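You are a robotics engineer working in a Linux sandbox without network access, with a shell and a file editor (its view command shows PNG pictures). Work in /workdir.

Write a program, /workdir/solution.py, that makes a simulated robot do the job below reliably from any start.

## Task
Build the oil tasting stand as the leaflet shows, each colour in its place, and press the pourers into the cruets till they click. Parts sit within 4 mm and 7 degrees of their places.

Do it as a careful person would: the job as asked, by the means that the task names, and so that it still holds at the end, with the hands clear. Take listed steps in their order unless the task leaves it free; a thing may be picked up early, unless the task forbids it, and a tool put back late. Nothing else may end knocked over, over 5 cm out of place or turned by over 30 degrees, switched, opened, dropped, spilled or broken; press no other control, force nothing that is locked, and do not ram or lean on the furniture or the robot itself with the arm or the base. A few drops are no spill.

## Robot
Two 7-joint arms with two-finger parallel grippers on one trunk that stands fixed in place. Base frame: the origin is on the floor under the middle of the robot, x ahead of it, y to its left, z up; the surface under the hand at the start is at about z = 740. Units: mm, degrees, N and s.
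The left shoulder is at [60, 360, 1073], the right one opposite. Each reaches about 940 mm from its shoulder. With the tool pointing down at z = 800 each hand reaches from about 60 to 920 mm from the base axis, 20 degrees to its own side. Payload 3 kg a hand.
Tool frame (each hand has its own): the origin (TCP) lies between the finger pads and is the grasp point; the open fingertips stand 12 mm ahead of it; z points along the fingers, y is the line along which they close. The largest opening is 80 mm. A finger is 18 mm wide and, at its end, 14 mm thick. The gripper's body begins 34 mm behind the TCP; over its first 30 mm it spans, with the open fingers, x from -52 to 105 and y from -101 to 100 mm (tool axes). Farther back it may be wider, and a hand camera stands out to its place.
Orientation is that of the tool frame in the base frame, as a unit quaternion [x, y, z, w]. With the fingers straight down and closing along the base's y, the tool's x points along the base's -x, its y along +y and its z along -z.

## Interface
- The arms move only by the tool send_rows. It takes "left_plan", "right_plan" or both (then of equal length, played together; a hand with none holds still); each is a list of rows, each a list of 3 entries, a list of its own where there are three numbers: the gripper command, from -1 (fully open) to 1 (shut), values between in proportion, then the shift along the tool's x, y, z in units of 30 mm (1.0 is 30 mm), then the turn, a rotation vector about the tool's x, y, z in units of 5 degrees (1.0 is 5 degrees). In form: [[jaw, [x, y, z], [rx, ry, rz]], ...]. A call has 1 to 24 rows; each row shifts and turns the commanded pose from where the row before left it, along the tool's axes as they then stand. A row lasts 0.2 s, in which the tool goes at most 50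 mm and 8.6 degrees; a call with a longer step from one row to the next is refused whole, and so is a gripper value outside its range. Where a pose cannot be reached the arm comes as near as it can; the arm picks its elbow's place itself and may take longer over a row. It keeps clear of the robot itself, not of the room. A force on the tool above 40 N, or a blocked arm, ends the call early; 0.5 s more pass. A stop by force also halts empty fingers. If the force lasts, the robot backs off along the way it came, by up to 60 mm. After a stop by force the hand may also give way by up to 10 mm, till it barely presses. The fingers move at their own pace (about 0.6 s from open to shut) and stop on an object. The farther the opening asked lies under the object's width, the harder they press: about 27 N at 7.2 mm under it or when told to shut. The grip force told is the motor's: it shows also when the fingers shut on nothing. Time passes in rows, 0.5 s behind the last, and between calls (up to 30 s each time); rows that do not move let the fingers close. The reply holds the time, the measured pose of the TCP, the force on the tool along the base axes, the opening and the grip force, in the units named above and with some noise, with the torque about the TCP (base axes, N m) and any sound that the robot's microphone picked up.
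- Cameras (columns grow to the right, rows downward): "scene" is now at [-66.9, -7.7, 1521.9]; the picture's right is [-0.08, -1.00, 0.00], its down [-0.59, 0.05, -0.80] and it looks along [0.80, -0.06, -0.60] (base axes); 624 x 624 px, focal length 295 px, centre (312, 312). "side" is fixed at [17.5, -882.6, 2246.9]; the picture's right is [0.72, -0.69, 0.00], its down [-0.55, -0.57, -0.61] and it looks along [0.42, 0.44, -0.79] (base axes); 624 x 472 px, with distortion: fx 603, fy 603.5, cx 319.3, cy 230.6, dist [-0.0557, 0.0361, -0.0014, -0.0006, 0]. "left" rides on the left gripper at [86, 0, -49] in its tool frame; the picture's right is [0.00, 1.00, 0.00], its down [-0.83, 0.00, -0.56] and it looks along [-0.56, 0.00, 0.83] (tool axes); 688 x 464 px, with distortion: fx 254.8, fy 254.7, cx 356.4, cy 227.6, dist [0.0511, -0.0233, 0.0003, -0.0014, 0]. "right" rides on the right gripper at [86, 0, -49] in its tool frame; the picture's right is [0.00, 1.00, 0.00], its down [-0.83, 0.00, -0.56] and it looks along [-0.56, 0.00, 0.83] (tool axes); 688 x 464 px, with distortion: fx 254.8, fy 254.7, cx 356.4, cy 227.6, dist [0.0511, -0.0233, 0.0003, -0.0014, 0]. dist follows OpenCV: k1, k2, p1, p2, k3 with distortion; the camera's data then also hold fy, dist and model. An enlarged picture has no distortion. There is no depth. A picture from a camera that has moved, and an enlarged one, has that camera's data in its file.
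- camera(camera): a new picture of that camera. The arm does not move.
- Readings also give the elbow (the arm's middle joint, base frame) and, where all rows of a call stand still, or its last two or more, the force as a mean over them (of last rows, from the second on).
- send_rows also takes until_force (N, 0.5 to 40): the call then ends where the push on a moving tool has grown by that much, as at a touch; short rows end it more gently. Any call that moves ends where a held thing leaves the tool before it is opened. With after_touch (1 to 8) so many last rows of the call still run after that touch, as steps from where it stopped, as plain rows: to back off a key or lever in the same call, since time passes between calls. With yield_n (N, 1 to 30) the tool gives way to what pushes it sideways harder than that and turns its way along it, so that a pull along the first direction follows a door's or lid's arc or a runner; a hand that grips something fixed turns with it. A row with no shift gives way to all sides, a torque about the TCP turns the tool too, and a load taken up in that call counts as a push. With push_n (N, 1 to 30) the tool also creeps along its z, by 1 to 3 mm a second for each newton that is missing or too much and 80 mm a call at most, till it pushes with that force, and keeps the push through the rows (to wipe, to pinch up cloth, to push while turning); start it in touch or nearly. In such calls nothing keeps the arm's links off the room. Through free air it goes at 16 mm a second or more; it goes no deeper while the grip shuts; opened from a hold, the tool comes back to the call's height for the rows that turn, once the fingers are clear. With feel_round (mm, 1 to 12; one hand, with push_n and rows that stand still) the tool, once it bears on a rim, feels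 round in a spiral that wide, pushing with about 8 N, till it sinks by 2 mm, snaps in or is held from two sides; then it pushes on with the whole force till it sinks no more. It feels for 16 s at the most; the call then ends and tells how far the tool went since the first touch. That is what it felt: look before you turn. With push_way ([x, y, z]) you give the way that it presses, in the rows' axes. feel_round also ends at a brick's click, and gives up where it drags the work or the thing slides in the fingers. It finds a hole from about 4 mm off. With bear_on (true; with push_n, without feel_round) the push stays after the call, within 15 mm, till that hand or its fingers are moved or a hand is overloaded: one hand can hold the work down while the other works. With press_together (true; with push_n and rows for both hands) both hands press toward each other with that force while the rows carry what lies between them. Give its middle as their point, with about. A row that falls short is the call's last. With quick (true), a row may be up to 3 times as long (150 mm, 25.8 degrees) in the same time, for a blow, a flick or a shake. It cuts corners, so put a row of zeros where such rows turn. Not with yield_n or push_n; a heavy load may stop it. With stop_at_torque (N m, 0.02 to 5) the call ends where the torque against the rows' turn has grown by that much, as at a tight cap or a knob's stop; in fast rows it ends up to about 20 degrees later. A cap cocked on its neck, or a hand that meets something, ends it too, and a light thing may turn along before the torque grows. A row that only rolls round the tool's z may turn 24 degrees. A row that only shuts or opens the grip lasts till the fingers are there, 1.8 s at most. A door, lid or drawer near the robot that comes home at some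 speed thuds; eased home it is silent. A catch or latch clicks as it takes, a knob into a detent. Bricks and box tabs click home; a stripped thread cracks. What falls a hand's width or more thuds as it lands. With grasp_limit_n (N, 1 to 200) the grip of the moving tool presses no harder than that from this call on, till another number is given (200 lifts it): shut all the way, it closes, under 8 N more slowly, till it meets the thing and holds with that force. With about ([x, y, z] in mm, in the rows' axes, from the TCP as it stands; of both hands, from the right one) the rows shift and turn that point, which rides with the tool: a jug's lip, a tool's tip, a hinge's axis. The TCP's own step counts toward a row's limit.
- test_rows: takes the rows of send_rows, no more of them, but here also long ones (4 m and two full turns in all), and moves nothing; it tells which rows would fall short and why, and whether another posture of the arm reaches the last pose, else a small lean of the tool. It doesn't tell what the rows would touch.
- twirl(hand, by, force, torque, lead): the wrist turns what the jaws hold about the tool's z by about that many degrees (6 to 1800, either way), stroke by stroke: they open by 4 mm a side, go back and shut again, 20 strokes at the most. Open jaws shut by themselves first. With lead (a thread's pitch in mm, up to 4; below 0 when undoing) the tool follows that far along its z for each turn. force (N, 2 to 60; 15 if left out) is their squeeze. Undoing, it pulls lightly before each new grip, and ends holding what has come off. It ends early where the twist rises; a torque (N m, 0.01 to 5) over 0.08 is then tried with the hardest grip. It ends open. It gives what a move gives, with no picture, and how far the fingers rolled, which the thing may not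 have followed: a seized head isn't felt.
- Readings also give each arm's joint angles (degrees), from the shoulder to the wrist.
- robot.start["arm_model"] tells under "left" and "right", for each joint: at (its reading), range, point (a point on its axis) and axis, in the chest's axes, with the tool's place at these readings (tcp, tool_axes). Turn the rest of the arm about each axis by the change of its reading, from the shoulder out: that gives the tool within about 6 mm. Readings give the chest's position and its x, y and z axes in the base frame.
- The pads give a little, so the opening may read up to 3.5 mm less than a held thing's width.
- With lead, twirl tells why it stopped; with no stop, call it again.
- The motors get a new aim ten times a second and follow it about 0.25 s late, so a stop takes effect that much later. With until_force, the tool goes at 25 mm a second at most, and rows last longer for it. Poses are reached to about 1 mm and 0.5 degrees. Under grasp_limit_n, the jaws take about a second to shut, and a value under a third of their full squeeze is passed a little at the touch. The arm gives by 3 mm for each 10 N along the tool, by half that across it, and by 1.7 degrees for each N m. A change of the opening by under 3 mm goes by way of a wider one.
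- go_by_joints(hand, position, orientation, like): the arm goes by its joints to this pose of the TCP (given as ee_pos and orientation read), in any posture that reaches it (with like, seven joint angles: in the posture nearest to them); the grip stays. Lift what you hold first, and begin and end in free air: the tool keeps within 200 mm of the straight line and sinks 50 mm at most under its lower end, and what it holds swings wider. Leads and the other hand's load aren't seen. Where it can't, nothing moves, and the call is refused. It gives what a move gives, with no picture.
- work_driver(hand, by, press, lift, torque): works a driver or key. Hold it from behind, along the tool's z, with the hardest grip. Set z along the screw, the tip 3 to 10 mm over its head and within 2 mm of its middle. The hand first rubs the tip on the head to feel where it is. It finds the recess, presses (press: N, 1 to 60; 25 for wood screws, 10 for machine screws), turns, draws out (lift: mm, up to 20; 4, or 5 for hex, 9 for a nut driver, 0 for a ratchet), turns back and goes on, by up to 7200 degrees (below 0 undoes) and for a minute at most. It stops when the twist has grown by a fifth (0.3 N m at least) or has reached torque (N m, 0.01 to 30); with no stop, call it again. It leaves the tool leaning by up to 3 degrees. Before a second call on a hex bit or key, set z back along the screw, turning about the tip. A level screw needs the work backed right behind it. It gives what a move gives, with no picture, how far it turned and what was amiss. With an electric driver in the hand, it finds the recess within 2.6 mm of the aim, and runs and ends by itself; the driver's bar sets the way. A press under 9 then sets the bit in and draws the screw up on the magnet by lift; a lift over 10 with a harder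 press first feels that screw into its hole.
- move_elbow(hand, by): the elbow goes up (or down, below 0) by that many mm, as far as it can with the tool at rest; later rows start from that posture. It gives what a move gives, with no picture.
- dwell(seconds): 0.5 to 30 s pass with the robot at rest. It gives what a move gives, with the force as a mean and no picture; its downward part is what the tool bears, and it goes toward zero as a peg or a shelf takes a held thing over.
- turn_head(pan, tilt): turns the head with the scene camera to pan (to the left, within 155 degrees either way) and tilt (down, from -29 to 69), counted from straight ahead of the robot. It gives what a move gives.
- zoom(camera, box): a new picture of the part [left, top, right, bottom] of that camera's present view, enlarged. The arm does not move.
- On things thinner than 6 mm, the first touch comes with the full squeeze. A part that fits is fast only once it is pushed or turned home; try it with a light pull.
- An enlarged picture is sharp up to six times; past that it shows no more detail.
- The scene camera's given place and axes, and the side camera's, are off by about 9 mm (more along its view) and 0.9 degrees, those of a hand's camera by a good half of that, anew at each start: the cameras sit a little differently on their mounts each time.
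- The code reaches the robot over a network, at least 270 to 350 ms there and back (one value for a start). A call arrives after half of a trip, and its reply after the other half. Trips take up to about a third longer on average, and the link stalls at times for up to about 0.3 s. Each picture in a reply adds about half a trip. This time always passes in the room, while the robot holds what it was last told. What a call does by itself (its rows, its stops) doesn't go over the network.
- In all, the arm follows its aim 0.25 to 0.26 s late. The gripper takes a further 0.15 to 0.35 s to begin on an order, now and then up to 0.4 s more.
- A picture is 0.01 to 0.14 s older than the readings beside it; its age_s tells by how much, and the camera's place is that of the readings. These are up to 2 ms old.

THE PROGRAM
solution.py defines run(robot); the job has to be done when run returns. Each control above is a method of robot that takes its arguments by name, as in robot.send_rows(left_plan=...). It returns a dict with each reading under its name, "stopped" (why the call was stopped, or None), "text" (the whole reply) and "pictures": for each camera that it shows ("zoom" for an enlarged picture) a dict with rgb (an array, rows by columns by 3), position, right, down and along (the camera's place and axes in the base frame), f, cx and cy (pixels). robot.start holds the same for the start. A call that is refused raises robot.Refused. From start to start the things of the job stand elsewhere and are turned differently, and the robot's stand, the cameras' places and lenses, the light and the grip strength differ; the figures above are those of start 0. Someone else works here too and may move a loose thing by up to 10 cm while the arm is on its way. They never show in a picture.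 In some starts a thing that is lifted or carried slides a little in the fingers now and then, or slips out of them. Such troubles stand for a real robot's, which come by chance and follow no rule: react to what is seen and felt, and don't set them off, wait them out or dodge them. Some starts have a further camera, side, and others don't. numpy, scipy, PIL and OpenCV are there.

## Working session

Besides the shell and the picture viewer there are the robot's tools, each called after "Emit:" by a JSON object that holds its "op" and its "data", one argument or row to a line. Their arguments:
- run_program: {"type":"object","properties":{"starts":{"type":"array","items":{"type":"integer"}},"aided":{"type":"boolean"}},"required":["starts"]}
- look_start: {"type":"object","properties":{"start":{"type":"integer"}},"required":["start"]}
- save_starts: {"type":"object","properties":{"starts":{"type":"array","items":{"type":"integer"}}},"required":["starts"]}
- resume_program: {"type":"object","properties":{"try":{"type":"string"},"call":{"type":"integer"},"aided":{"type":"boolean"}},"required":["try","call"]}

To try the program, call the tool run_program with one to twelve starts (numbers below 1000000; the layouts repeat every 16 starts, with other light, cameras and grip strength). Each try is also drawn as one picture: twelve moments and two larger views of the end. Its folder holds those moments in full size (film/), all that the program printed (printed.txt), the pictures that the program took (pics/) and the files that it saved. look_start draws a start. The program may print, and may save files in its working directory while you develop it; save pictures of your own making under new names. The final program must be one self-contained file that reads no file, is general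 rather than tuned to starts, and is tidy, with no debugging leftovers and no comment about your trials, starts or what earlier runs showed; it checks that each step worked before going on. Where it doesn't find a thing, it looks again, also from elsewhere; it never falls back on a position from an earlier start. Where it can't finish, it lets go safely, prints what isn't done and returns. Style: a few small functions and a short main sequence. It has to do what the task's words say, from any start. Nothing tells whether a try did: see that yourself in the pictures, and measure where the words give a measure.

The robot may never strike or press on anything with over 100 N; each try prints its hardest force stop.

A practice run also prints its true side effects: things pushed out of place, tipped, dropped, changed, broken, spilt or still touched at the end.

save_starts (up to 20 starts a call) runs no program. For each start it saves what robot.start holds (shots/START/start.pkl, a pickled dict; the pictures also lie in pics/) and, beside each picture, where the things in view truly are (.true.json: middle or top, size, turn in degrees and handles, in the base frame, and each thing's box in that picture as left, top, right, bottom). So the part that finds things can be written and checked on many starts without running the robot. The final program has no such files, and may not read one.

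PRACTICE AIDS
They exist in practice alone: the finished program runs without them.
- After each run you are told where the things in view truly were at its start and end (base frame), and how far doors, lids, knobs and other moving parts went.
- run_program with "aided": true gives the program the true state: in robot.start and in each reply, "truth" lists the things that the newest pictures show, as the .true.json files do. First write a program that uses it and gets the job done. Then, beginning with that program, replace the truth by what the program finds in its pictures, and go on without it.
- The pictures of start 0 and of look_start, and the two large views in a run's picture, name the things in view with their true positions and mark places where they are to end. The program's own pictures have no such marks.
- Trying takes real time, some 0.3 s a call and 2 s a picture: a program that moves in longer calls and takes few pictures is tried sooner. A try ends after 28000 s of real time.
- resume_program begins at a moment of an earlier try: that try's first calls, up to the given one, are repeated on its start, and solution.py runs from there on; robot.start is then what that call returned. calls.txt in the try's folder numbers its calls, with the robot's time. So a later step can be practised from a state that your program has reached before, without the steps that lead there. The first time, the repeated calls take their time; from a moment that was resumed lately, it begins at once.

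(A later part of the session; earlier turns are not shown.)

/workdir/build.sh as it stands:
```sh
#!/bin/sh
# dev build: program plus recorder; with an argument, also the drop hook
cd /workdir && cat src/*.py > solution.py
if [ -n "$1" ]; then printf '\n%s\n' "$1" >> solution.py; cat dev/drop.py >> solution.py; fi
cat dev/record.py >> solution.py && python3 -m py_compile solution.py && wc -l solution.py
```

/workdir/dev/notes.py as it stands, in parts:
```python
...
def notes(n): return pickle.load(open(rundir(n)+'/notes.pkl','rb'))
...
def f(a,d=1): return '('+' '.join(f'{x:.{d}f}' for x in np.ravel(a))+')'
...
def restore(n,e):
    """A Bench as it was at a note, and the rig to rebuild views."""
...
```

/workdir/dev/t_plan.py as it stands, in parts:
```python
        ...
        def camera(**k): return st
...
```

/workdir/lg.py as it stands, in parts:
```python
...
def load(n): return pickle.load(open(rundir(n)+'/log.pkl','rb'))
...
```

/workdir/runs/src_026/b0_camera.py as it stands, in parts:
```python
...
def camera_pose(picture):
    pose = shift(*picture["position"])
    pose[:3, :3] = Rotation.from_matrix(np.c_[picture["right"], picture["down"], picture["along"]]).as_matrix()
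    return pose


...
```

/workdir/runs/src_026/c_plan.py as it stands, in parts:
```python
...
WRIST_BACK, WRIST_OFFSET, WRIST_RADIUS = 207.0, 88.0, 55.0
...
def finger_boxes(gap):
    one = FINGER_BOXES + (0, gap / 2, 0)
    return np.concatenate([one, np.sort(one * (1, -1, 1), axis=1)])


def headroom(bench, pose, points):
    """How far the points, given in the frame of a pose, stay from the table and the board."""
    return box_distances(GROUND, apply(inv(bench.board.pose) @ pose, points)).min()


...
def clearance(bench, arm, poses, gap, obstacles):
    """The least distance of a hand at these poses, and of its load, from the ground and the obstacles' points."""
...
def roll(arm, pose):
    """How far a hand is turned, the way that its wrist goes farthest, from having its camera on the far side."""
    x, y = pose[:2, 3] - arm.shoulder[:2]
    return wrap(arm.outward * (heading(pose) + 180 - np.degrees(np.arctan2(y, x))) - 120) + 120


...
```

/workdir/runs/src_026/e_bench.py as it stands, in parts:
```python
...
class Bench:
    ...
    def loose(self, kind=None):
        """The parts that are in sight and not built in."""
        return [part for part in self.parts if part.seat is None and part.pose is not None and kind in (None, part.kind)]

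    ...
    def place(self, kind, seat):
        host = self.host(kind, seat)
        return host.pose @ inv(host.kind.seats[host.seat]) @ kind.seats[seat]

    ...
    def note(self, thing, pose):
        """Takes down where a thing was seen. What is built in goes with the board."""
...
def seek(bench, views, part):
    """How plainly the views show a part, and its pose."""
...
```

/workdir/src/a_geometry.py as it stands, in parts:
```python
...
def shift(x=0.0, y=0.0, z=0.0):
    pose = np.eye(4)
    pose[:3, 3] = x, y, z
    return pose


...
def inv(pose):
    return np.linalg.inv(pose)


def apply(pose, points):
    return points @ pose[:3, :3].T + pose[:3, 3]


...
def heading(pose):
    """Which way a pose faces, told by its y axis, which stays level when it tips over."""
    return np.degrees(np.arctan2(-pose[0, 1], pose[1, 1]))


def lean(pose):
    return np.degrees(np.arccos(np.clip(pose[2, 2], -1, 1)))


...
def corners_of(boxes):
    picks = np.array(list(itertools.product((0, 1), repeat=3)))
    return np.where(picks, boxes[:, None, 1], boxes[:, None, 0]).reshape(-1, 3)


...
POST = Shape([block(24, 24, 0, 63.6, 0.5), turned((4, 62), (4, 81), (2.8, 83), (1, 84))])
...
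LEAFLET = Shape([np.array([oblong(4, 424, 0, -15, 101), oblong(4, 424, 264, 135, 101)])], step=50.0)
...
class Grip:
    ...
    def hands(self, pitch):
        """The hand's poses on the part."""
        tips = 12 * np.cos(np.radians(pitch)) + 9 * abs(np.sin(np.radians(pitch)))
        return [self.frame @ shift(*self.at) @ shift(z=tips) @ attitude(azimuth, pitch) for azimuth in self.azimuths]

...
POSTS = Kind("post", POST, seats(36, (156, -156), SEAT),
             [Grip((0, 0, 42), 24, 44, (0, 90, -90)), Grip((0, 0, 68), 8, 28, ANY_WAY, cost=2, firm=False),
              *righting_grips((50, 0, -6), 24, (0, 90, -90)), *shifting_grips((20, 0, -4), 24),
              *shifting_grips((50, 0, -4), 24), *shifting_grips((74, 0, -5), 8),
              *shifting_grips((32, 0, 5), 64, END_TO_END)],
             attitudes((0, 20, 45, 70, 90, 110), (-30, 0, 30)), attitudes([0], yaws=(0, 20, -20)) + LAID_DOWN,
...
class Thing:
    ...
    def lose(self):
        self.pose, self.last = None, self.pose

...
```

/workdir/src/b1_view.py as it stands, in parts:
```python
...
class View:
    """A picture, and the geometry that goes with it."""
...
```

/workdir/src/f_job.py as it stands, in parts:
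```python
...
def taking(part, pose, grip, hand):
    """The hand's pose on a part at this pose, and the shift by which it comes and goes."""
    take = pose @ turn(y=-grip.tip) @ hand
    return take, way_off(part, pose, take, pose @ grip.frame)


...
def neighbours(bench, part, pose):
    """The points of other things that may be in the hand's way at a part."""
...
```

View /workdir/runs/027_start1108/film.png

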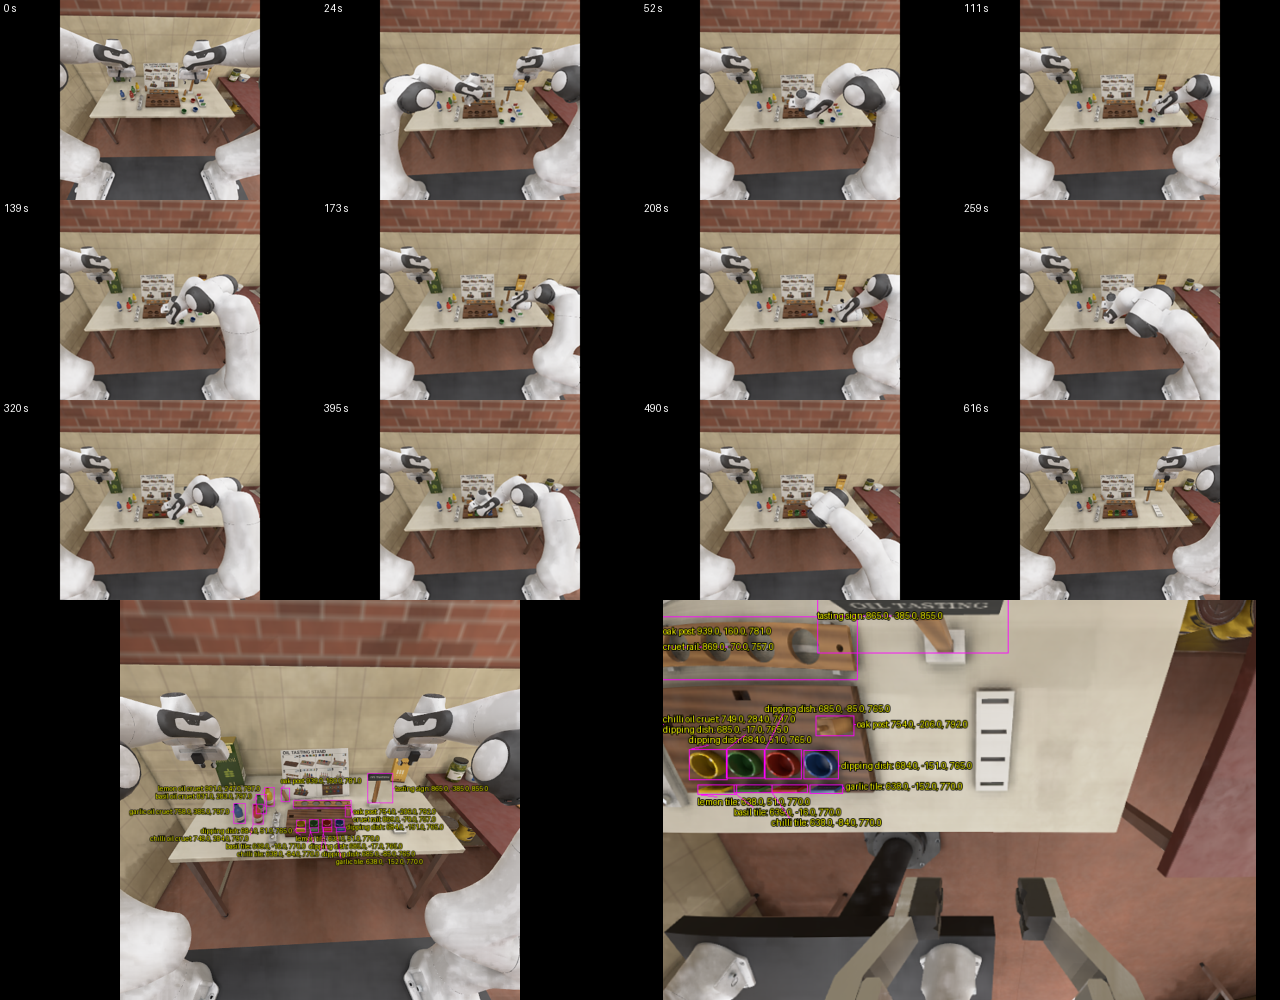

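View /workdir/runs/027_start1112/film.png

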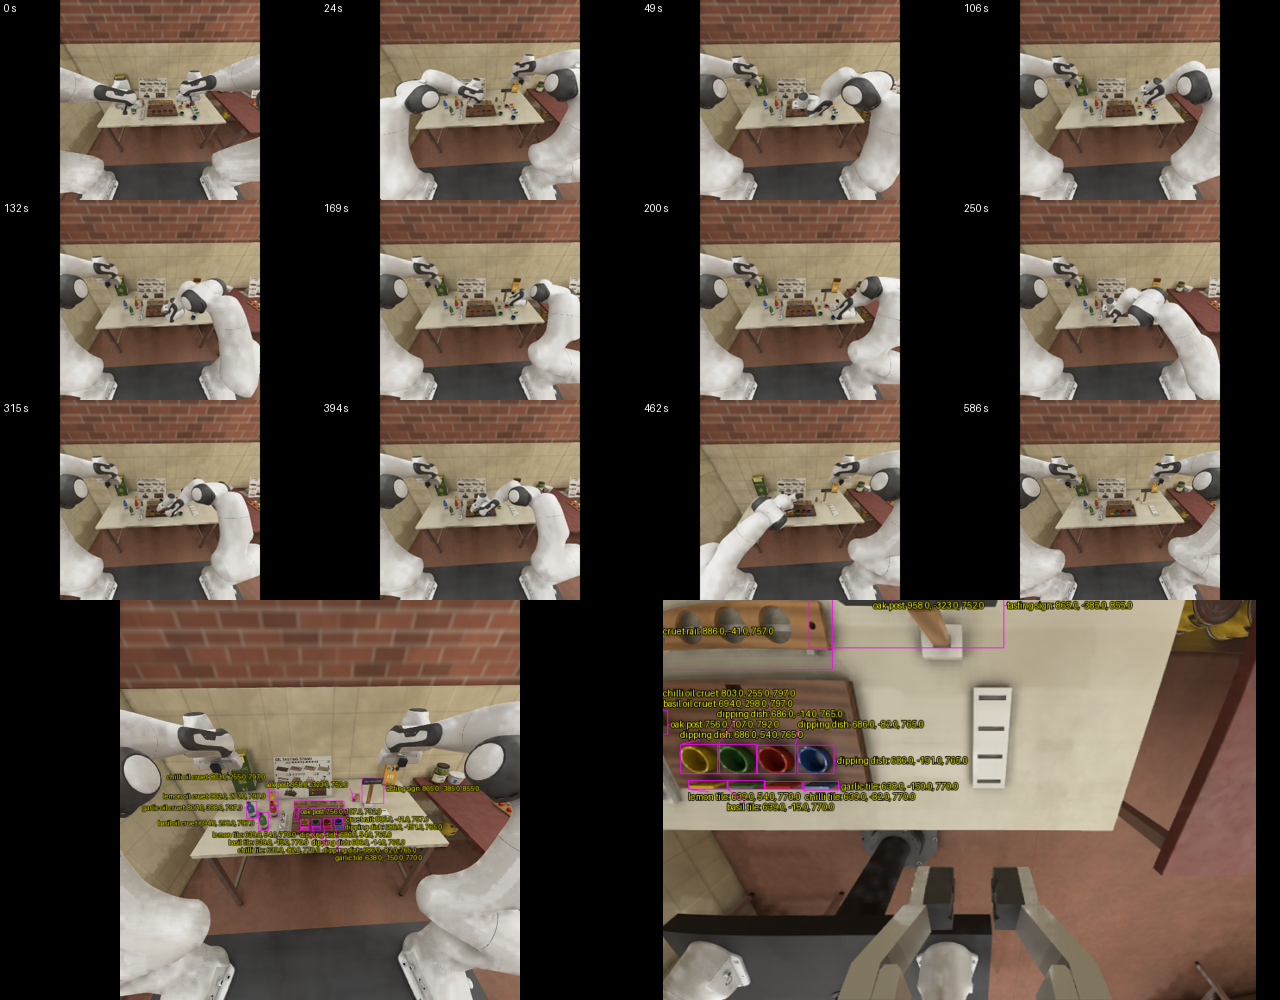

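```bash
cd /workdir; for s in 1108 1112; do tail -n 52 runs/027_start$s/calls.txt | awk '{printf "%s:%s:%s ", $1,$2,substr($4,1,4)}'; echo; done; rm -f v/a.png; cat montage.py | head -20
```

```text
259:498.0:send 260:499.4:send 261:500.7:send 262:501.9:send 263:503.5:send 264:504.9:send 265:506.2:send 266:507.4:send 267:508.8:send 268:510.2:send 269:511.5:send 270:512.7:send 271:514.9:send 272:516.6:send 273:518.1:send 274:519.9:send 275:520.3:zoom 276:520.9:test 277:524.5:send 278:529.0:send 279:529.3:zoom 280:529.8:zoom 281:531.5:send 282:534.7:send 283:536.6:send 284:539.6:send 285:541.0:send 286:542.9:send 287:543.1:zoom 288:547.4:send 289:547.7:zoom 290:548.1:zoom 291:548.6:zoom 292:551.7:send 293:552.0:zoom 294:555.0:send 295:556.4:send 296:559.3:send 297:559.6:zoom 298:590.0:zoom 299:593.1:send 300:594.5:send 301:594.8:zoom 302:595.3:zoom 303:595.8:zoom 304:599.0:send 305:599.3:zoom 306:602.5:send 307:605.6:send 308:607.0:send 309:607.3:zoom 310:615.9:send 
253:481.0:send 254:482.9:send 255:485.1:send 256:488.0:send 257:488.3:zoom 258:490.5:send 259:491.7:send 260:492.9:send 261:496.0:send 262:497.6:send 263:499.4:send 264:499.7:zoom 265:500.6:test 266:504.6:send 267:506.1:send 268:510.8:send 269:511.1:zoom 270:511.6:zoom 271:513.3:send 272:515.5:send 273:517.0:send 274:518.8:send 275:520.2:send 276:521.8:send 277:522.1:zoom 278:526.4:send 279:527.9:send 280:528.2:zoom 281:528.6:zoom 282:529.2:zoom 283:532.2:send 284:532.5:zoom 285:535.5:send 286:537.0:send 287:540.1:send 288:541.5:send 289:541.8:zoom 290:557.5:zoom 291:560.7:send 292:562.1:send 293:562.4:zoom 294:562.9:zoom 295:563.4:zoom 296:566.5:send 297:567.9:send 298:568.3:zoom 299:571.3:send 300:572.7:send 301:575.8:send 302:576.1:zoom 303:584.6:send 304:586.0:send 
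import sys,cv2,numpy as np
def montage(files,out,cols=2,scale=1.0,crop=None):
    ims=[]
    for f in files:
        im=cv2.imread(f)
        if im is None: continue
        if crop: im=im[crop[1]:crop[3],crop[0]:crop[2]]
        im=cv2.resize(im,None,fx=scale,fy=scale,interpolation=cv2.INTER_CUBIC if scale>1 else cv2.INTER_AREA)
        cv2.putText(im,f[-34:],(4,14),0,0.45,(0,0,255),1)
        ims.append(im)
    h=max(i.shape[0] for i in ims); w=max(i.shape[1] for i in ims)
    rows=(len(ims)+cols-1)//cols
    M=np.zeros((rows*h,cols*w,3),np.uint8)
    for k,i in enumerate(ims):
        M[k//cols*h:k//cols*h+i.shape[0],k%cols*w:k%cols*w+i.shape[1]]=i
    cv2.imwrite(out,M)
if __name__=='__main__':
    montage(sys.argv[4:],sys.argv[1],int(sys.argv[2]),float(sys.argv[3]))
```

```bash
cd /workdir; P=runs/027_start1108/pics; Q=runs/027_start1112/pics; python3 montage.py v/a.png 2 0.85 $P/279_zoom.png $P/287_zoom.png $P/293_zoom.png $Q/269_zoom.png $Q/277_zoom.png $Q/289_zoom.png
```

```text
[ WARN:0@0.009] global loadsave.cpp:275 findDecoder imread_('runs/027_start1108/pics/279_zoom.png'): can't open/read file: check file path/integrity
[ WARN:0@0.009] global loadsave.cpp:275 findDecoder imread_('runs/027_start1108/pics/287_zoom.png'): can't open/read file: check file path/integrity
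[ WARN:0@0.041] global loadsave.cpp:275 findDecoder imread_('runs/027_start1112/pics/289_zoom.png'): can't open/read file: check file path/integrity
```

View /workdir/v/a.png

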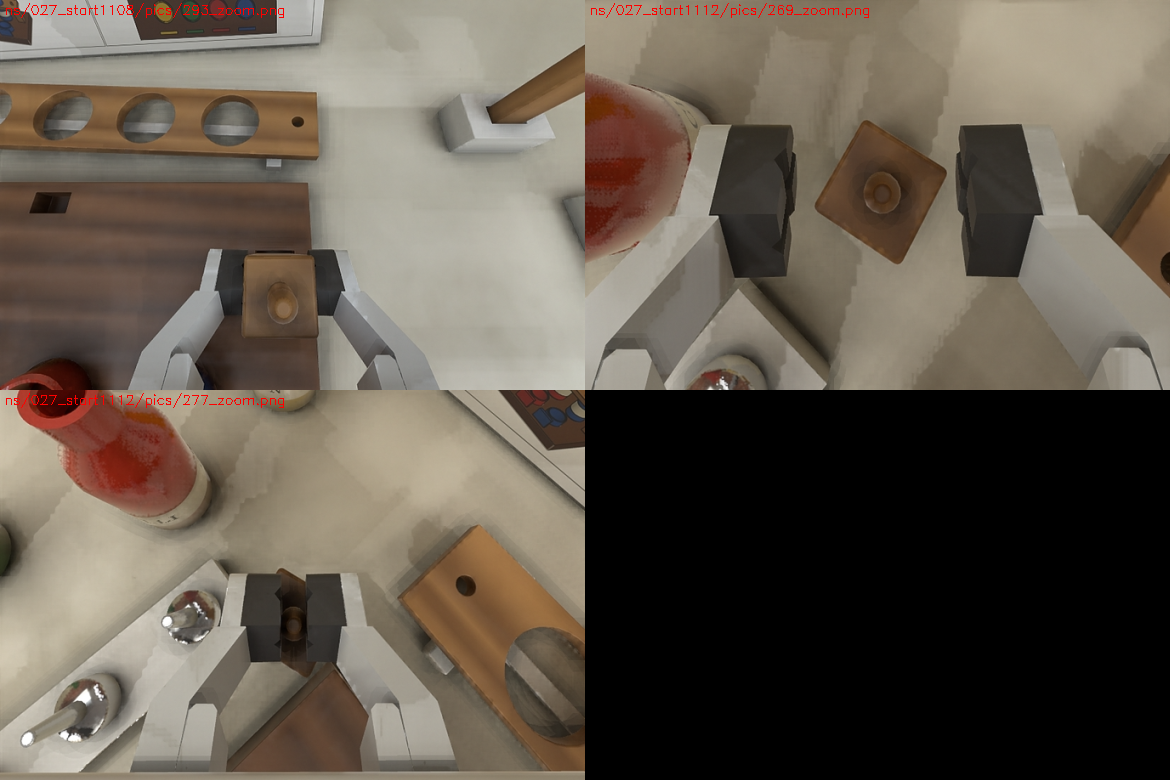

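```bash
cd /workdir; for s in 1108 1112; do ls runs/027_start$s/pics/*.png | tail -n 18 | xargs -n1 basename | tr '\n' ' '; echo; done; rm -f v/a.png; python3 montage.py v/a.png 3 0.62 $(ls runs/027_start1108/pics/*.png | tail -n 15 | head -9) $(ls runs/027_start1112/pics/*.png | tail -n 15 | head -9)
```

```text
284_zoom.png 285_zoom.png 293_zoom.png 314_zoom.png 318_zoom.png 319_zoom.png 326_zoom.png 329_zoom.png 330_zoom.png 331_zoom.png 333_zoom.png 337_zoom.png 338_zoom.png 342_zoom.png 343_zoom.png 344_zoom.png 346_zoom.png 350_zoom.png 
286_zoom.png 287_zoom.png 294_zoom.png 301_zoom.png 306_zoom.png 307_zoom.png 315_zoom.png 318_zoom.png 319_zoom.png 320_zoom.png 322_zoom.png 327_zoom.png 328_zoom.png 332_zoom.png 333_zoom.png 334_zoom.png 337_zoom.png 341_zoom.png 
```

View /workdir/v/a.png

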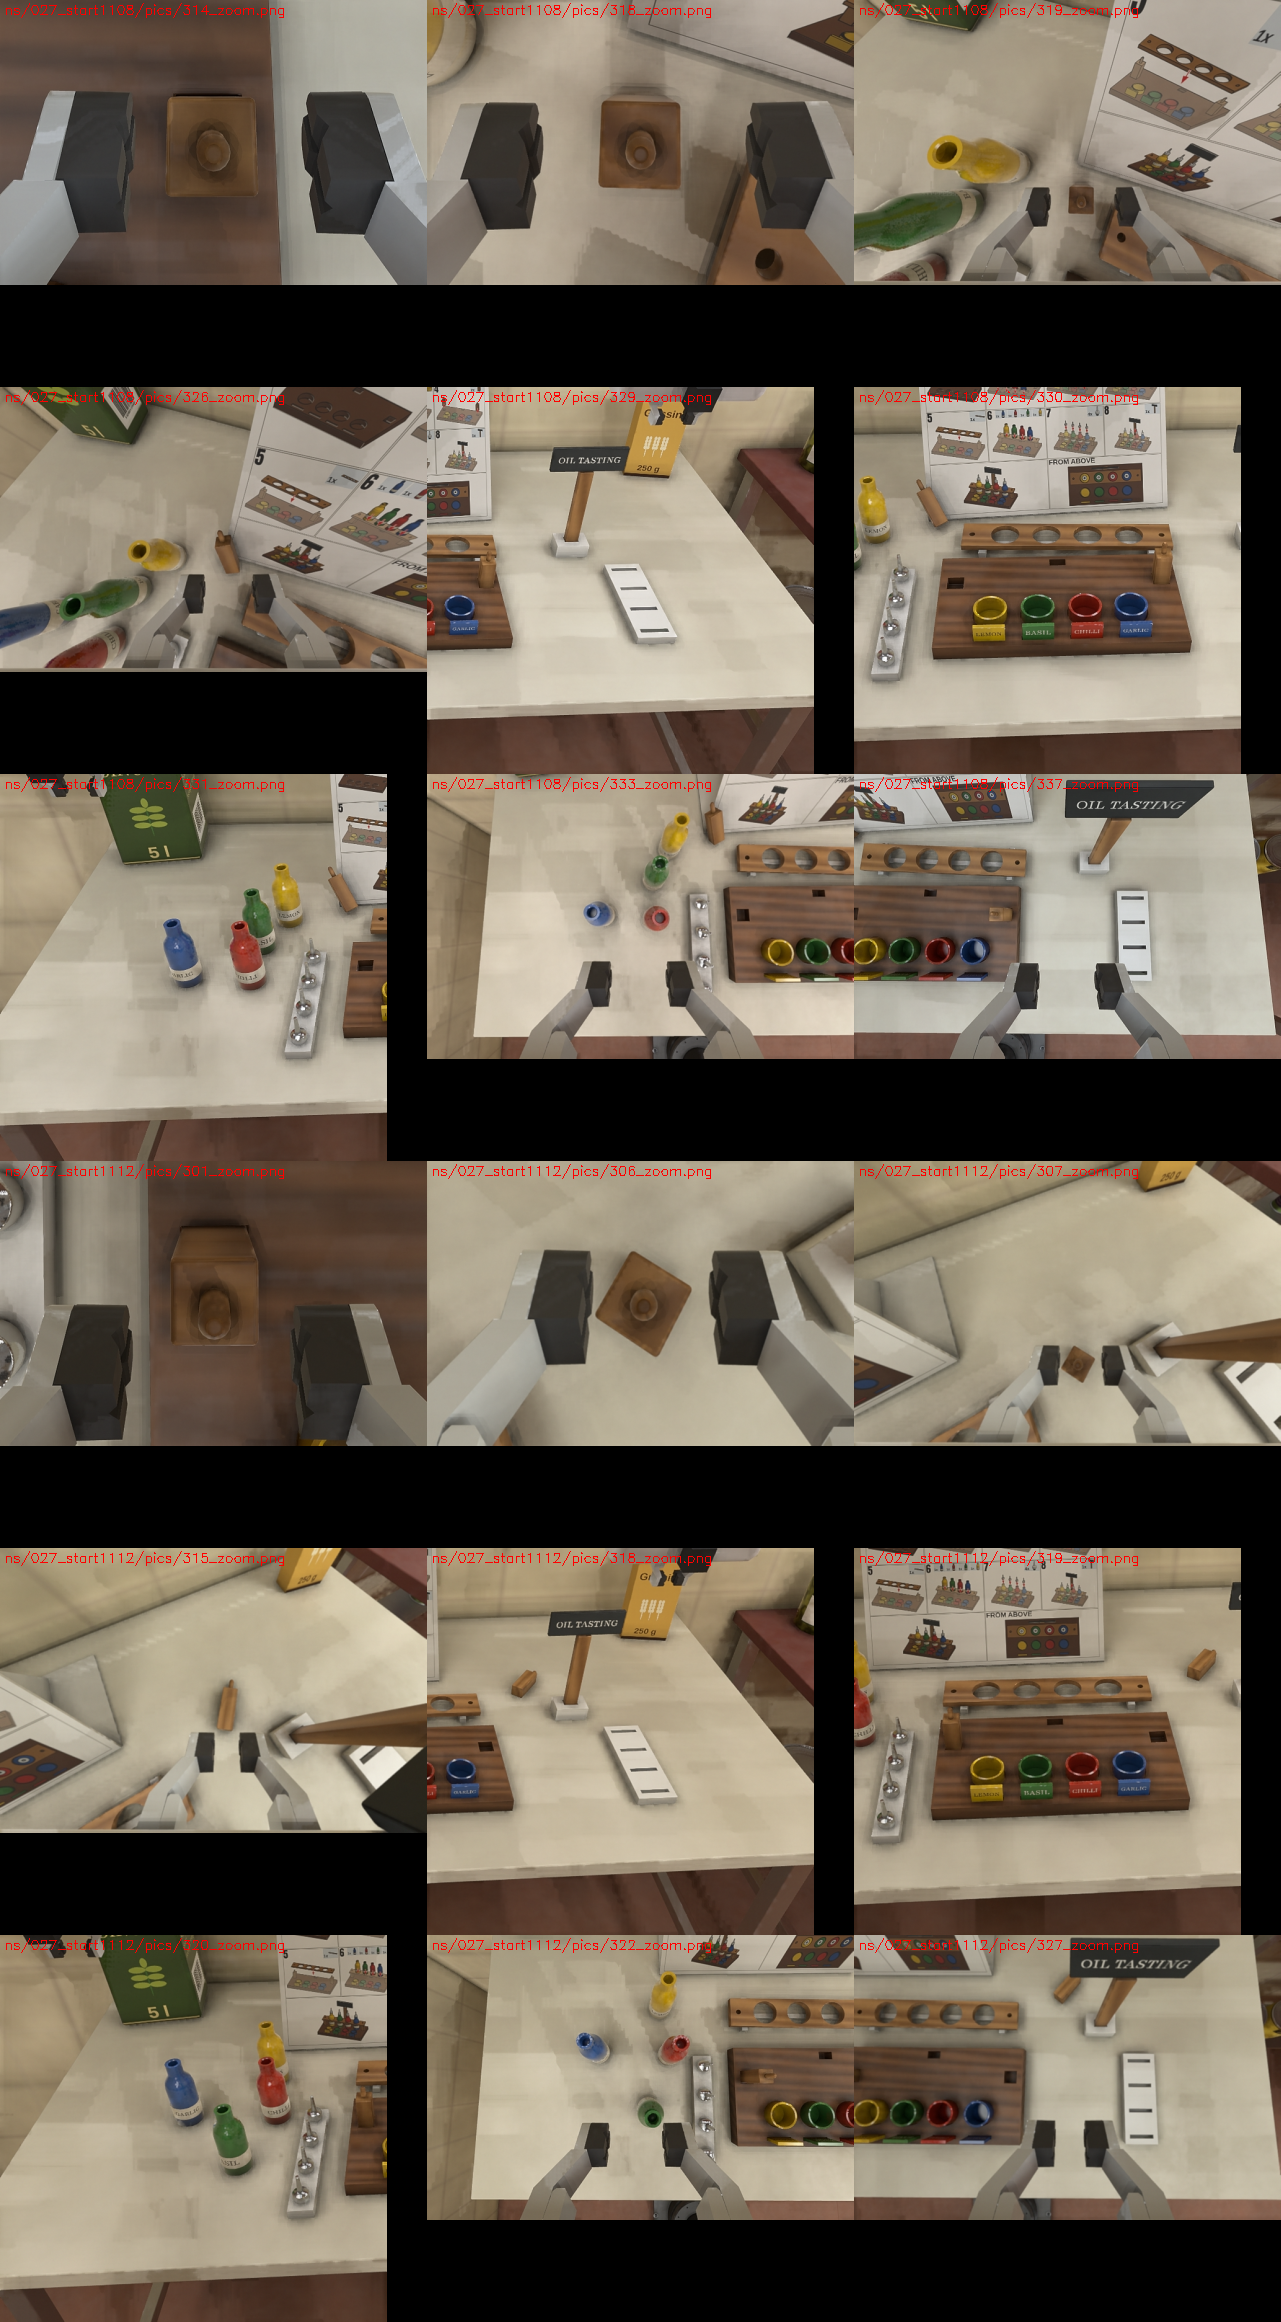

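```bash
cd /workdir; ./build.sh; cat dev/t_fall.py; cat dev/t_plan.py | head -40
```

```text
1628 solution.py
"""Dry run of the recovery of fallen parts."""
from t_plan import *
name=sys.argv[1]; rng=np.random.default_rng(int(sys.argv[3]) if len(sys.argv)>3 else 0)
kind=next(k for k in STEPS if k.name==name)
for trial in range(int(sys.argv[2])):
    s=int(rng.integers(16)); b=fake(s); b.step=kind
    for k in STEPS:
        n=len(k.seats) if k is not kind else int(rng.integers(len(k.seats)))
        for seat in b.free_seats(k)[:n]:
            q=next(q for q in b.loose(k) if seat in own_seats(b,q)); q.pose,q.seat=b.place(k,seat),seat
        if k is kind: break
    seat=b.free_seats(kind)[0]; q=next(q for q in b.loose(kind) if seat in own_seats(b,q)); a,g=q.pose[:2,3],b.place(kind,seat)[:2,3]
    while True:
        u=np.clip(rng.uniform(-2,3),0,1); xy=a+(g-a)*u+rng.normal(0,35+20*u,2); rest=turn(z=rng.uniform(-180,180))@LYING
        on=abs(xy[0]-720)<94 and abs(xy[1]+50)<180
        pose=q.shape.resting(shift(*xy-apply(rest,q.shape.middle)[:2])@rest,740+24*on)
        if b.gaps(apply(pose,q.shape.skin),q).min()>0.5: break
    q.pose=pose; t0=time.time(); out=f'L{s} seat{seat} at{xy.round()} h{heading(pose):.0f} {"board" if on else "table"}:'
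    try:
        for i in range(6):
            before=q.pose; r=act(b,kind,True); out+=r if q.pose is not before else ' (other)'
            if q.seat is not None: break
    except Trouble as e: out+=f' TROUBLE {e}'
    print('OK ' if q.seat is not None else 'BAD',round(time.time()-t0),out,flush=True)
"""Kinematic dry run of the planner on true layouts."""
from offline import *
import json
def LOG(*a): pass
def layout(s):
    seen={}
    for f in glob.glob(f'/workdir/shots/{s}/pics/*.true.json'):
        j=json.load(open(f)); j=j if isinstance(j,list) else j.get('things',j)
        for t in j: seen[(t['name'],tuple(np.round(t['centre'][:2])))]=t
    return list(seen.values())
def fake(s):
    st=pickle.load(open(f'/workdir/shots/{s}/start.pkl','rb'))
    class R:
        start=st
        def turn_head(**k): pass
        def camera(**k): return st
        def test_rows(**k): return dict(text='')
    b=Bench(R); b.set_aside=[]; b.colours=COLOURS; b.board.pose=shift(720,-50,740); T=layout(s)
    b.fixtures.append(Thing(LEAFLET,shift(975,-100,740)))
    for k,p in enumerate(b.parts):
        if p.kind is POURERS: pose=shift(610+56.67*(k%4),190,758)
        elif p.kind is TILES: pose=shift(640+50*((k+s)%4),-465,745)
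        else: t=next(t for t in T if t['name'].endswith(p.kind.name) and COL.get(t['name'].split()[0],p.colour)==p.colour and not t.get('used')); t['used']=1; pose=tpose(t)
        b.note(p,pose if p.kind.yaws else shift(*pose[:3,3]))
    for a in b.arms:
        a.pose=a.rest; a.corners=0; a.joints=AT_EASE
        def go(*g,a=a):
            a.corners=max(a.corners,len(g)); a.top=max(p[2,3] for p in g); a.pose=g[-1]
        a.go=go
    return b
def act(b,kind,always=False):
    p=choose(b,kind); a=p.arm; a.corners=0; was=p.part.pose
    a.opening=a.gap=p.grip.opening; take,off=taking(p.part,p.part.pose,p.grip,p.hand)
    travel(b,a,shift(*off)@take); a.opening=0; a.gap=p.grip.width; a.carry(p.part,a.pose@inv(p.hand))
    goal=target(b,p); b.set_aside+=[p.part]*(p.seat is None); travel(b,a,shift(z=kind.entry+10 if p.spot is None else 35)@goal@p.hand); a.load=None
    p.part.pose,p.part.seat=goal,p.seat; a.pose=shift(*way_off(p.part,goal,goal@p.hand))@goal@p.hand; a.opening=a.gap=p.grip.width+8
    if always or p.cost>9+9*(kind is SIGNS) or p.seat is None or a.corners>3:
        return f" [{p.seat}{a.side[0]}{was[:2,3].round()}{np.r_[p.spot[:2,3],heading(p.spot),lean(p.spot)].round() if p.seat is None else ''} c{p.cost:.0f} az{wrap(heading(take)+180):.0f}>{wrap(heading(goal@p.hand)+180):.0f} p{180-lean(take):.0f}>{180-lean(goal@p.hand):.0f} g{kind.grips.index(p.grip)}{' SIDE' if a.corners>3 else ''} z{a.top:.0f}]"
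    return ''
def dry(b,always=False):
```

Emit:
{"op": "run_program", "data": {
  "starts": [1108,1112,1113],
  "aided": true
}}

```text
start 1108: the program ran to its end; ended at 1004 s after 562 calls; force stops 0; side effects: none; picture: runs/028_start1108/film.png
truly, at the start (base frame, mm): oak post middle [900.0, 145.0, 782.0], turned -70.0 degrees; oak post middle [820.0, -312.0, 782.0], turned -100.0 degrees; cruet rail middle [869.0, -70.0, 757.0], turned -92.0 degrees; lemon oil cruet middle [901.0, 247.0, 797.0], turned -76.0 degrees; dipping dish middle [725.0, -281.0, 755.0], turned -53.0 degrees; lemon tile middle [740.0, -465.0, 765.0], turned -90.0 degrees; basil oil cruet middle [831.0, 283.0, 797.0], turned -75.0 degrees; dipping dish middle [557.0, -252.0, 755.0], turned -91.0 degrees; basil tile middle [640.0, -465.0, 765.0], turned -90.0 degrees; chilli oil cruet middle [749.0, 284.0, 797.0], turned -101.0 degrees; dipping dish middle [707.0, -380.0, 755.0], turned -79.0 degrees; chilli tile middle [790.0, -465.0, 765.0], turned -90.0 degrees; garlic oil cruet middle [758.0, 385.0, 797.0], turned -97.0 degrees; dipping dish middle [579.0, -370.0, 755.0], turned -100.0 degrees; garlic tile middle [690.0, -465.0, 765.0], turned -90.0 degrees; tasting sign middle [865.0, -385.0, 855.0], turned -90.0 degrees
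truly, at the end (base frame, mm): oak post middle [755.0, 106.0, 792.0], turned -90.0 degrees; oak post middle [757.0, -206.0, 792.0], turned -90.0 degrees; cruet rail middle [756.0, -50.0, 821.0], turned -90.0 degrees; lemon oil cruet middle [756.0, 53.0, 821.0], turned -88.0 degrees; dipping dish middle [686.0, 51.0, 765.0], turned 22.0 degrees; lemon tile middle [640.0, 51.0, 770.0], turned -90.0 degrees; basil oil cruet middle [755.0, -17.0, 821.0], turned -89.0 degrees; dipping dish middle [686.0, -16.0, 765.0], turned -64.0 degrees; basil tile middle [639.0, -16.0, 770.0], turned -90.0 degrees; chilli oil cruet middle [755.0, -85.0, 821.0], turned -131.0 degrees; dipping dish middle [687.0, -84.0, 765.0], turned -18.0 degrees; chilli tile middle [640.0, -84.0, 770.0], turned -90.0 degrees; garlic oil cruet middle [756.0, -151.0, 821.0], turned -143.0 degrees; dipping dish middle [688.0, -153.0, 765.0], turned -85.0 degrees; garlic tile middle [640.0, -153.0, 770.0], turned -90.0 degrees; tasting sign middle [799.0, -50.0, 860.0], turned -90.0 degrees
The stand is built.
calls 563 robot time 1003.7 cpu 130

start 1112: the program ran to its end; ended at 1103 s after 617 calls; force stops 0; side effects: none; picture: runs/028_start1112/film.png
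truly, at the start (base frame, mm): oak post middle [849.0, 195.0, 782.0], turned -80.0 degrees; oak post middle [904.0, -286.0, 782.0], turned -60.0 degrees; cruet rail middle [886.0, -41.0, 757.0], turned -91.0 degrees; lemon oil cruet middle [902.0, 273.0, 797.0], turned -93.0 degrees; dipping dish middle [764.0, -296.0, 755.0], turned -91.0 degrees; lemon tile middle [740.0, -465.0, 765.0], turned -90.0 degrees; basil oil cruet middle [694.0, 298.0, 797.0], turned -114.0 degrees; dipping dish middle [648.0, -284.0, 755.0], turned -116.0 degrees; basil tile middle [640.0, -465.0, 765.0], turned -90.0 degrees; chilli oil cruet middle [803.0, 255.0, 797.0], turned -60.0 degrees; dipping dish middle [777.0, -394.0, 755.0], turned -97.0 degrees; chilli tile middle [790.0, -465.0, 765.0], turned -90.0 degrees; garlic oil cruet middle [807.0, 398.0, 797.0], turned -69.0 degrees; dipping dish middle [578.0, -412.0, 755.0], turned -102.0 degrees; garlic tile middle [690.0, -465.0, 765.0], turned -90.0 degrees; tasting sign middle [865.0, -385.0, 855.0], turned -90.0 degrees
truly, at the end (base frame, mm): oak post middle [755.0, 106.0, 792.0], turned -90.0 degrees; oak post middle [754.0, -206.0, 792.0], turned -91.0 degrees; cruet rail middle [754.0, -50.0, 821.0], turned -90.0 degrees; lemon oil cruet middle [755.0, 52.0, 821.0], turned -111.0 degrees; dipping dish middle [685.0, 53.0, 765.0], turned -62.0 degrees; lemon tile middle [638.0, 53.0, 770.0], turned -90.0 degrees; basil oil cruet middle [754.0, -16.0, 821.0], turned -130.0 degrees; dipping dish middle [685.0, -16.0, 765.0], turned -55.0 degrees; basil tile middle [638.0, -15.0, 770.0], turned -90.0 degrees; chilli oil cruet middle [753.0, -83.0, 821.0], turned -76.0 degrees; dipping dish middle [685.0, -83.0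, 765.0], turned -22.0 degrees; chilli tile middle [638.0, -83.0, 770.0], turned -90.0 degrees; garlic oil cruet middle [753.0, -153.0, 821.0], turned -114.0 degrees; dipping dish middle [684.0, -152.0, 765.0], turned -65.0 degrees; garlic tile middle [637.0, -151.0, 770.0], turned -90.0 degrees; tasting sign middle [798.0, -49.0, 860.0], turned -90.0 degrees
Trouble: the blue dish is no longer in the fingers.
Trouble: the yellow cruet is no longer in the fingers.
The stand is built.
calls 618 robot time 1102.8 cpu 152

start 1113: the program ran to its end; ended at 1001 s after 542 calls; force stops 0; side effects: none; picture: runs/028_start1113/film.png
truly, at the start (base frame, mm): oak post middle [822.0, 173.0, 782.0], turned -70.0 degrees; oak post middle [876.0, -281.0, 782.0], turned -64.0 degrees; cruet rail middle [878.0, -65.0, 757.0], turned -89.0 degrees; lemon oil cruet middle [944.0, 203.0, 797.0], turned -68.0 degrees; dipping dish middle [578.0, -161.0, 755.0], turned -73.0 degrees; lemon tile middle [740.0, -465.0, 765.0], turned -90.0 degrees; basil oil cruet middle [682.0, 281.0, 797.0], turned -108.0 degrees; dipping dish middle [579.0, -250.0, 755.0], turned -92.0 degrees; basil tile middle [640.0, -465.0, 765.0], turned -90.0 degrees; chilli oil cruet middle [870.0, 263.0, 797.0], turned -73.0 degrees; dipping dish middle [810.0, -374.0, 755.0], turned -93.0 degrees; chilli tile middle [790.0, -465.0, 765.0], turned -90.0 degrees; garlic oil cruet middle [700.0, 362.0, 797.0], turned -65.0 degrees; dipping dish middle [615.0, -347.0, 755.0], turned -52.0 degrees; garlic tile middle [690.0, -465.0, 765.0], turned -90.0 degrees; tasting sign middle [865.0, -385.0, 855.0], turned -90.0 degrees
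truly, at the end (base frame, mm): oak post middle [755.0, 105.0, 792.0], turned -90.0 degrees; oak post middle [755.0, -207.0, 792.0], turned -90.0 degrees; cruet rail middle [755.0, -51.0, 821.0], turned -90.0 degrees; lemon oil cruet middle [753.0, 50.0, 821.0], turned -83.0 degrees; dipping dish middle [685.0, 53.0, 765.0], turned -54.0 degrees; lemon tile middle [638.0, 51.0, 770.0], turned -90.0 degrees; basil oil cruet middle [755.0, -19.0, 821.0], turned -127.0 degrees; dipping dish middle [684.0, -16.0, 765.0], turned -77.0 degrees; basil tile middle [638.0, -17.0, 770.0], turned -90.0 degrees; chilli oil cruet middle [755.0, -87.0, 821.0], turned -98.0 degrees; dipping dish middle [684.0, -85.0, 765.0], turned -32.0 degrees; chilli tile middle [638.0, -85.0, 770.0], turned -90.0 degrees; garlic oil cruet middle [755.0, -152.0, 821.0], turned -101.0 degrees; dipping dish middle [685.0, -153.0, 765.0], turned -38.0 degrees; garlic tile middle [638.0, -153.0, 770.0], turned -90.0 degrees; tasting sign middle [798.0, -51.0, 860.0], turned -90.0 degrees
Trouble: the blue cruet is no longer in the fingers.
The stand is built.
calls 543 robot time 1000.4 cpu 143
```

```bash
cd /workdir; export OMP_NUM_THREADS=1 OPENBLAS_NUM_THREADS=1; cat dev/t_slips.py; python3 dev/notes.py "
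import glob
for run in (23,25,28):
  for d in sorted(glob.glob(f'runs/{run:03d}_start*')):
    n=(run,int(d.split('start')[1])); L=load(n)
    for e in notes(n):
        if e['tag']=='trouble' and 'no longer' in e['more'][0] and not (run==25 and ('tile' in e['more'][0] or 'dish' in e['more'][0])):
            c=e['call']; p=[x for x in notes(n) if x['tag']=='plan' and x['call']<=c][-1]; side=p['more'][0]
            dn=[x for x in notes(n) if x['tag']=='down' and x['call']<=c][-1]
            print(n,e['more'][0][:22],'take',f(dn['pose'][:3,3],0),'pitch',round(180-lean(dn['pose'])),'| '+' | '.join(f\"{len(L[i][1].get(side+'_plan',[]))}r {f(L[i][2][side+'_ee_pos'],0)} g{L[i][2][side+'_finger_gap']} {(L[i][2]['stopped'] or '')[11:17]}\" for i in range(dn['call']+1,c) if L[i][0]=='send_rows'))
"; python3 dev/t_story.py 28 1112 "yellow cruet" 12;  python3 dev/t_story.py 28 1113 "blue cruet" 12; python3 dev/t_end.py 28
```

```text
from notes import *
for d in sorted(glob.glob('runs/0*_start*')):
    n=(int(d[5:8]),int(d.split('start')[1]))
    if not os.path.exists(d+'/log.pkl') or n[0]<int(sys.argv[1]): continue
    L=load(n)
    for i,l in enumerate(L):
        if 'left the tool' in (l[2].get('stopped') or ''):
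            s=[k[:-5] for k in l[1] if k.endswith('_plan')][0]; j=i
            while not (s+'_finger_gap' in L[j][2] and L[j][2][s+'_finger_gap']>L[[k for k in range(i) if s+'_finger_gap' in L[k][2]][-1]][2][s+'_finger_gap']+5): j-=1
            print(n,i,l[2]['stopped'][:22],l[2].get('heard'))
            for k in range(j+1,i+1):
                if s+'_ee_pos' in L[k][2]: r=L[k][2]; print('    ',k,r['time_s'],len(L[k][1].get(s+'_plan',[])),r[s+'_ee_pos'],r[s+'_finger_gap'],r[s+'_gripper_force'])
(23, 613) the slate sign is no l take (855 -393 950) pitch 20 | 1r (855 -393 950) g7.4  | 6r (854 -394 999) g7.4  | 24r (790 -253 1060) g0.0 row 13 | 1r (790 -256 1060) g15.9 
(25, 703) the oak rail is no lon take (877 -114 762) pitch 25 | 1r (877 -114 764) g23.1  | 5r (878 -114 792) g21.6  | 15r (866 -116 871) g0.0 row 7  | 1r (867 -114 872) g31.9 
(25, 706) the red cruet is no lo take (839 390 853) pitch 25 | 1r (839 390 853) g23.7  | 5r (839 389 885) g0.0  | 1r (839 389 885) g31.9 
(25, 706) the green cruet is no  take (822 280 852) pitch 25 | 1r (822 280 852) g23.8  | 5r (821 280 884) g0.0 row 5  | 1r (821 280 884) g31.9 
(28, 1112) the blue dish is no lo take (578 -412 773) pitch 25 | 1r (578 -412 773) g47.2  | 4r (577 -413 802) g47.2  | 20r (609 -338 843) g0.1 row 8  | 1r (609 -339 842) g54.9 
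(28, 1112) the yellow cruet is no take (903 272 854) pitch 30 | 1r (903 272 855) g23.9  | 5r (902 272 886) g0.1 row 5  | 1r (902 272 886) g32.1 
(28, 1113) the blue cruet is no l take (699 362 853) pitch 35 | 1r (699 362 853) g23.4  | 5r (700 362 884) g0.0  | 1r (700 362 884) g32.0 
449 trouble the yellow cruet is no longer in the fingers   TRUE(902 274 797) h-5 tilt0
462 search 0.59 mid(901 274 797) h-0 lean0
463 plan 0.2 left grip0 to None
468 pre 0.69 mid(901 274 797) h-0 lean0
470 down d(1.1 -0.5 0.1)
474 hold 0.58 mid(754 53 894) h-15 lean1   TRUE(755 52 893) h-20 tilt1
481 lowered d(1.0 0.7 1.0)   TRUE(755 53 822) h-20 tilt0
484 after 0.69 mid(754 53 821) h-15 lean0   TRUE(755 53 821) h-20 tilt0
580 host 0.56 mid(754 52 936) h-75 lean0
298 trouble the blue cruet is no longer in the fingers   TRUE(701 362 797) h30 tilt0
311 search 0.60 mid(700 362 797) h-0 lean0
312 plan 0.5 left grip0 to None
318 pre 0.61 mid(700 362 797) h-0 lean0
320 down d(0.4 0.2 -1.5)
326 hold 0.63 mid(753 -152 893) h-45 lean0   TRUE(754 -152 892) h-11 tilt0
333 lowered d(1.1 -0.5 1.4)   TRUE(756 -153 822) h-11 tilt0
336 after 0.66 mid(756 -154 821) h-45 lean0   TRUE(756 -153 821) h-11 tilt0
423 host 0.62 mid(755 -153 936) h-30 lean0
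1108 board (0.2 -0.5) rail (-0.2 0.5) LLLL cruets (-0 2) (-1 -0) (-1 -0) (-0 2) worst 1.8 post tilt [0, 0]
1112 board (-1.8 0.8) rail (-0.2 -0.8) LLLLL cruets (-1 -2) (-1 0) (-0 -1) (1 -1) worst 2.2 post tilt [0, 0]
1113 board (-1.8 -0.6) rail (0.8 -0.4) LLLLL cruets (1 1) (1 -2) (1 -2) (-1 -1) worst 2.5 post tilt [0, 0]
```

```bash
cd /workdir; export OMP_NUM_THREADS=1 OPENBLAS_NUM_THREADS=1; cat runs/027_start1108/pics/326_zoom.json | head -c 700; echo; cat > dev/t_post.py <<'E'
"""Replays a survey of an unlogged try with the state of a logged one on the same start."""
from notes import *
import offline, json
def bench_at(n,seat_taken,far):
    e=[e for e in notes(n) if e['tag']=='plan' and 'post' in e['name']][0]; b=restore(n,e); b.rooms={}; b.step=POSTS
    posts=sorted(b.loose(POSTS),key=lambda p:np.linalg.norm(p.pose[:2,3]-far)); part,other=posts
    other.pose,other.seat=b.place(POSTS,seat_taken),seat_taken; part.lose(); return b,part
def view(b,path):
    j=json.load(open(path[:-4]+'.json')); j=j.get('camera',j) if isinstance(j.get('camera'),dict) else j
    j['rgb']=cv2.imread(path)[:,:,::-1]; pose=camera_pose(j)
    if pose[2,3]>1400: return View(j,b.head)
    a=b.arms[int(pose[1,3]<0)]; a.pose=pose@inv(a.camera.mount); a.gap=46; return View(j,a.camera)
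CASES={1108:(1,(900,145),(326,329,330,331,333,337),(939,160,781)),1112:(0,(904,-286),(315,318,319,320,322,327),(958,-323,752))}
def case(s):
    seat,far,pics,true=CASES[s]; b,part=bench_at((28,s),seat,far)
    views=[view(b,f'runs/027_start{s}/pics/{k:03d}_zoom.png') for k in pics]
    q,pose=seek(b,views,part); print(s,f"{q:.2f} d{f(apply(pose,POST.middle)-true,0)} h{heading(pose):.0f} t{lean(pose):.0f} axis{f(pose[:3,2],2)} y{f(pose[:3,1],2)}"); b.note(part,pose)
    for a in b.arms: a.pose=a.rest
    pickle.dump(pose,open(f'/tmp/post{s}.pkl','wb')); return b,part
def quick(s):
    seat,far,pics,true=CASES[s]; b,part=bench_at((28,s),seat,far); part.pose=pickle.load(open(f'/tmp/post{s}.pkl','rb'))
    for a in b.arms: a.pose=a.rest
    return b,part
def why(b,part):
    here=neighbours(b,part,part.pose)
    for gi,g in enumerate(POSTS.grips):
        if lean(part.pose@g.frame)>=g.slant: continue
        rows=[]
        for arm in b.arms:
            for p in g.pitches:
                for hand in g.hands(p):
                    take,off=taking(part,part.pose,g,hand); x,y,z=apply(inv(take),arm.shoulder); st=np.hypot(np.hypot(x,y)-WRIST_OFFSET,z+WRIST_BACK)
                    if st<740: rows.append((min(clearance(b,arm,[shift(*off*t)@take for t in np.linspace(0,1,4)],g.opening,here),714-st),round(st),arm.side,p,round(roll(arm,take)),round(headroom(b,take,corners_of(finger_boxes(g.opening))))))
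        print(gi,g.at,g.width,[(round(r[0]),*r[1:]) for r in sorted(rows,reverse=True)[:3]])
if __name__=='__main__':
    b,part=case(int(sys.argv[1])); print('leaflet',[f(x.pose[:3,3],0)+f' h{heading(x.pose):.0f}' for x in b.fixtures if x.shape is LEAFLET], b.arms[0].shoulder); why(b,part)
E
python3 dev/t_post.py 1108 > /tmp/o1 2>&1 & python3 dev/t_post.py 1112; wait; cat /tmp/o1
```

```text
{"position": [917.9, 152.1, 1011.9], "right": [0.3405, -0.9402, 0.0008], "down": [-0.905, -0.328, -0.2711], "along": [0.2552, 0.0915, -0.9625], "f": 232.6, "cx": 362.7, "cy": 222.7, "age_s": 0.034}
1112 0.62 d(-2 0 1) h-38 t90 axis(0.78 -0.62 0.00) y(0.62 0.78 0.00)
leaflet ['(1000 -40 741) h0'] [  60.   360.  1073.1]
2 (50, 0, -6) 24 []
3 (50, 0, -6) 24 []
4 (20, 0, -4) 24 [(-11, 721, 'right', 55, 42, 6), (-15, 723, 'right', 50, 42, 6), (-23, 720, 'right', 60, 42, 6)]
5 (20, 0, -4) 24 [(-11, 721, 'right', 55, 42, 6), (-15, 723, 'right', 50, 42, 6), (-23, 720, 'right', 60, 42, 6)]
6 (50, 0, -4) 24 [(-26, 740, 'right', 60, 41, 6)]
7 (50, 0, -4) 24 [(-26, 740, 'right', 60, 41, 6)]
8 (74, 0, -5) 8 []
9 (74, 0, -5) 8 []
10 (32, 0, 5) 64 [(-32, 738, 'right', 50, -49, 15), (-40, 737, 'right', 55, -49, 15), (-49, 736, 'right', 60, -49, 15)]
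11 (32, 0, 5) 64 [(-32, 738, 'right', 50, -49, 15), (-40, 737, 'right', 55, -49, 15), (-49, 736, 'right', 60, -49, 15)]
1108 0.55 d(2 0 1) h104 t40 axis(0.46 0.44 0.77) y(-0.78 -0.20 0.59)
leaflet ['(975 -144 739) h4'] [  60.04  359.98 1073.1 ]
0 (0, 0, 42) 24 []
1 (0, 0, 68) 8 []
```

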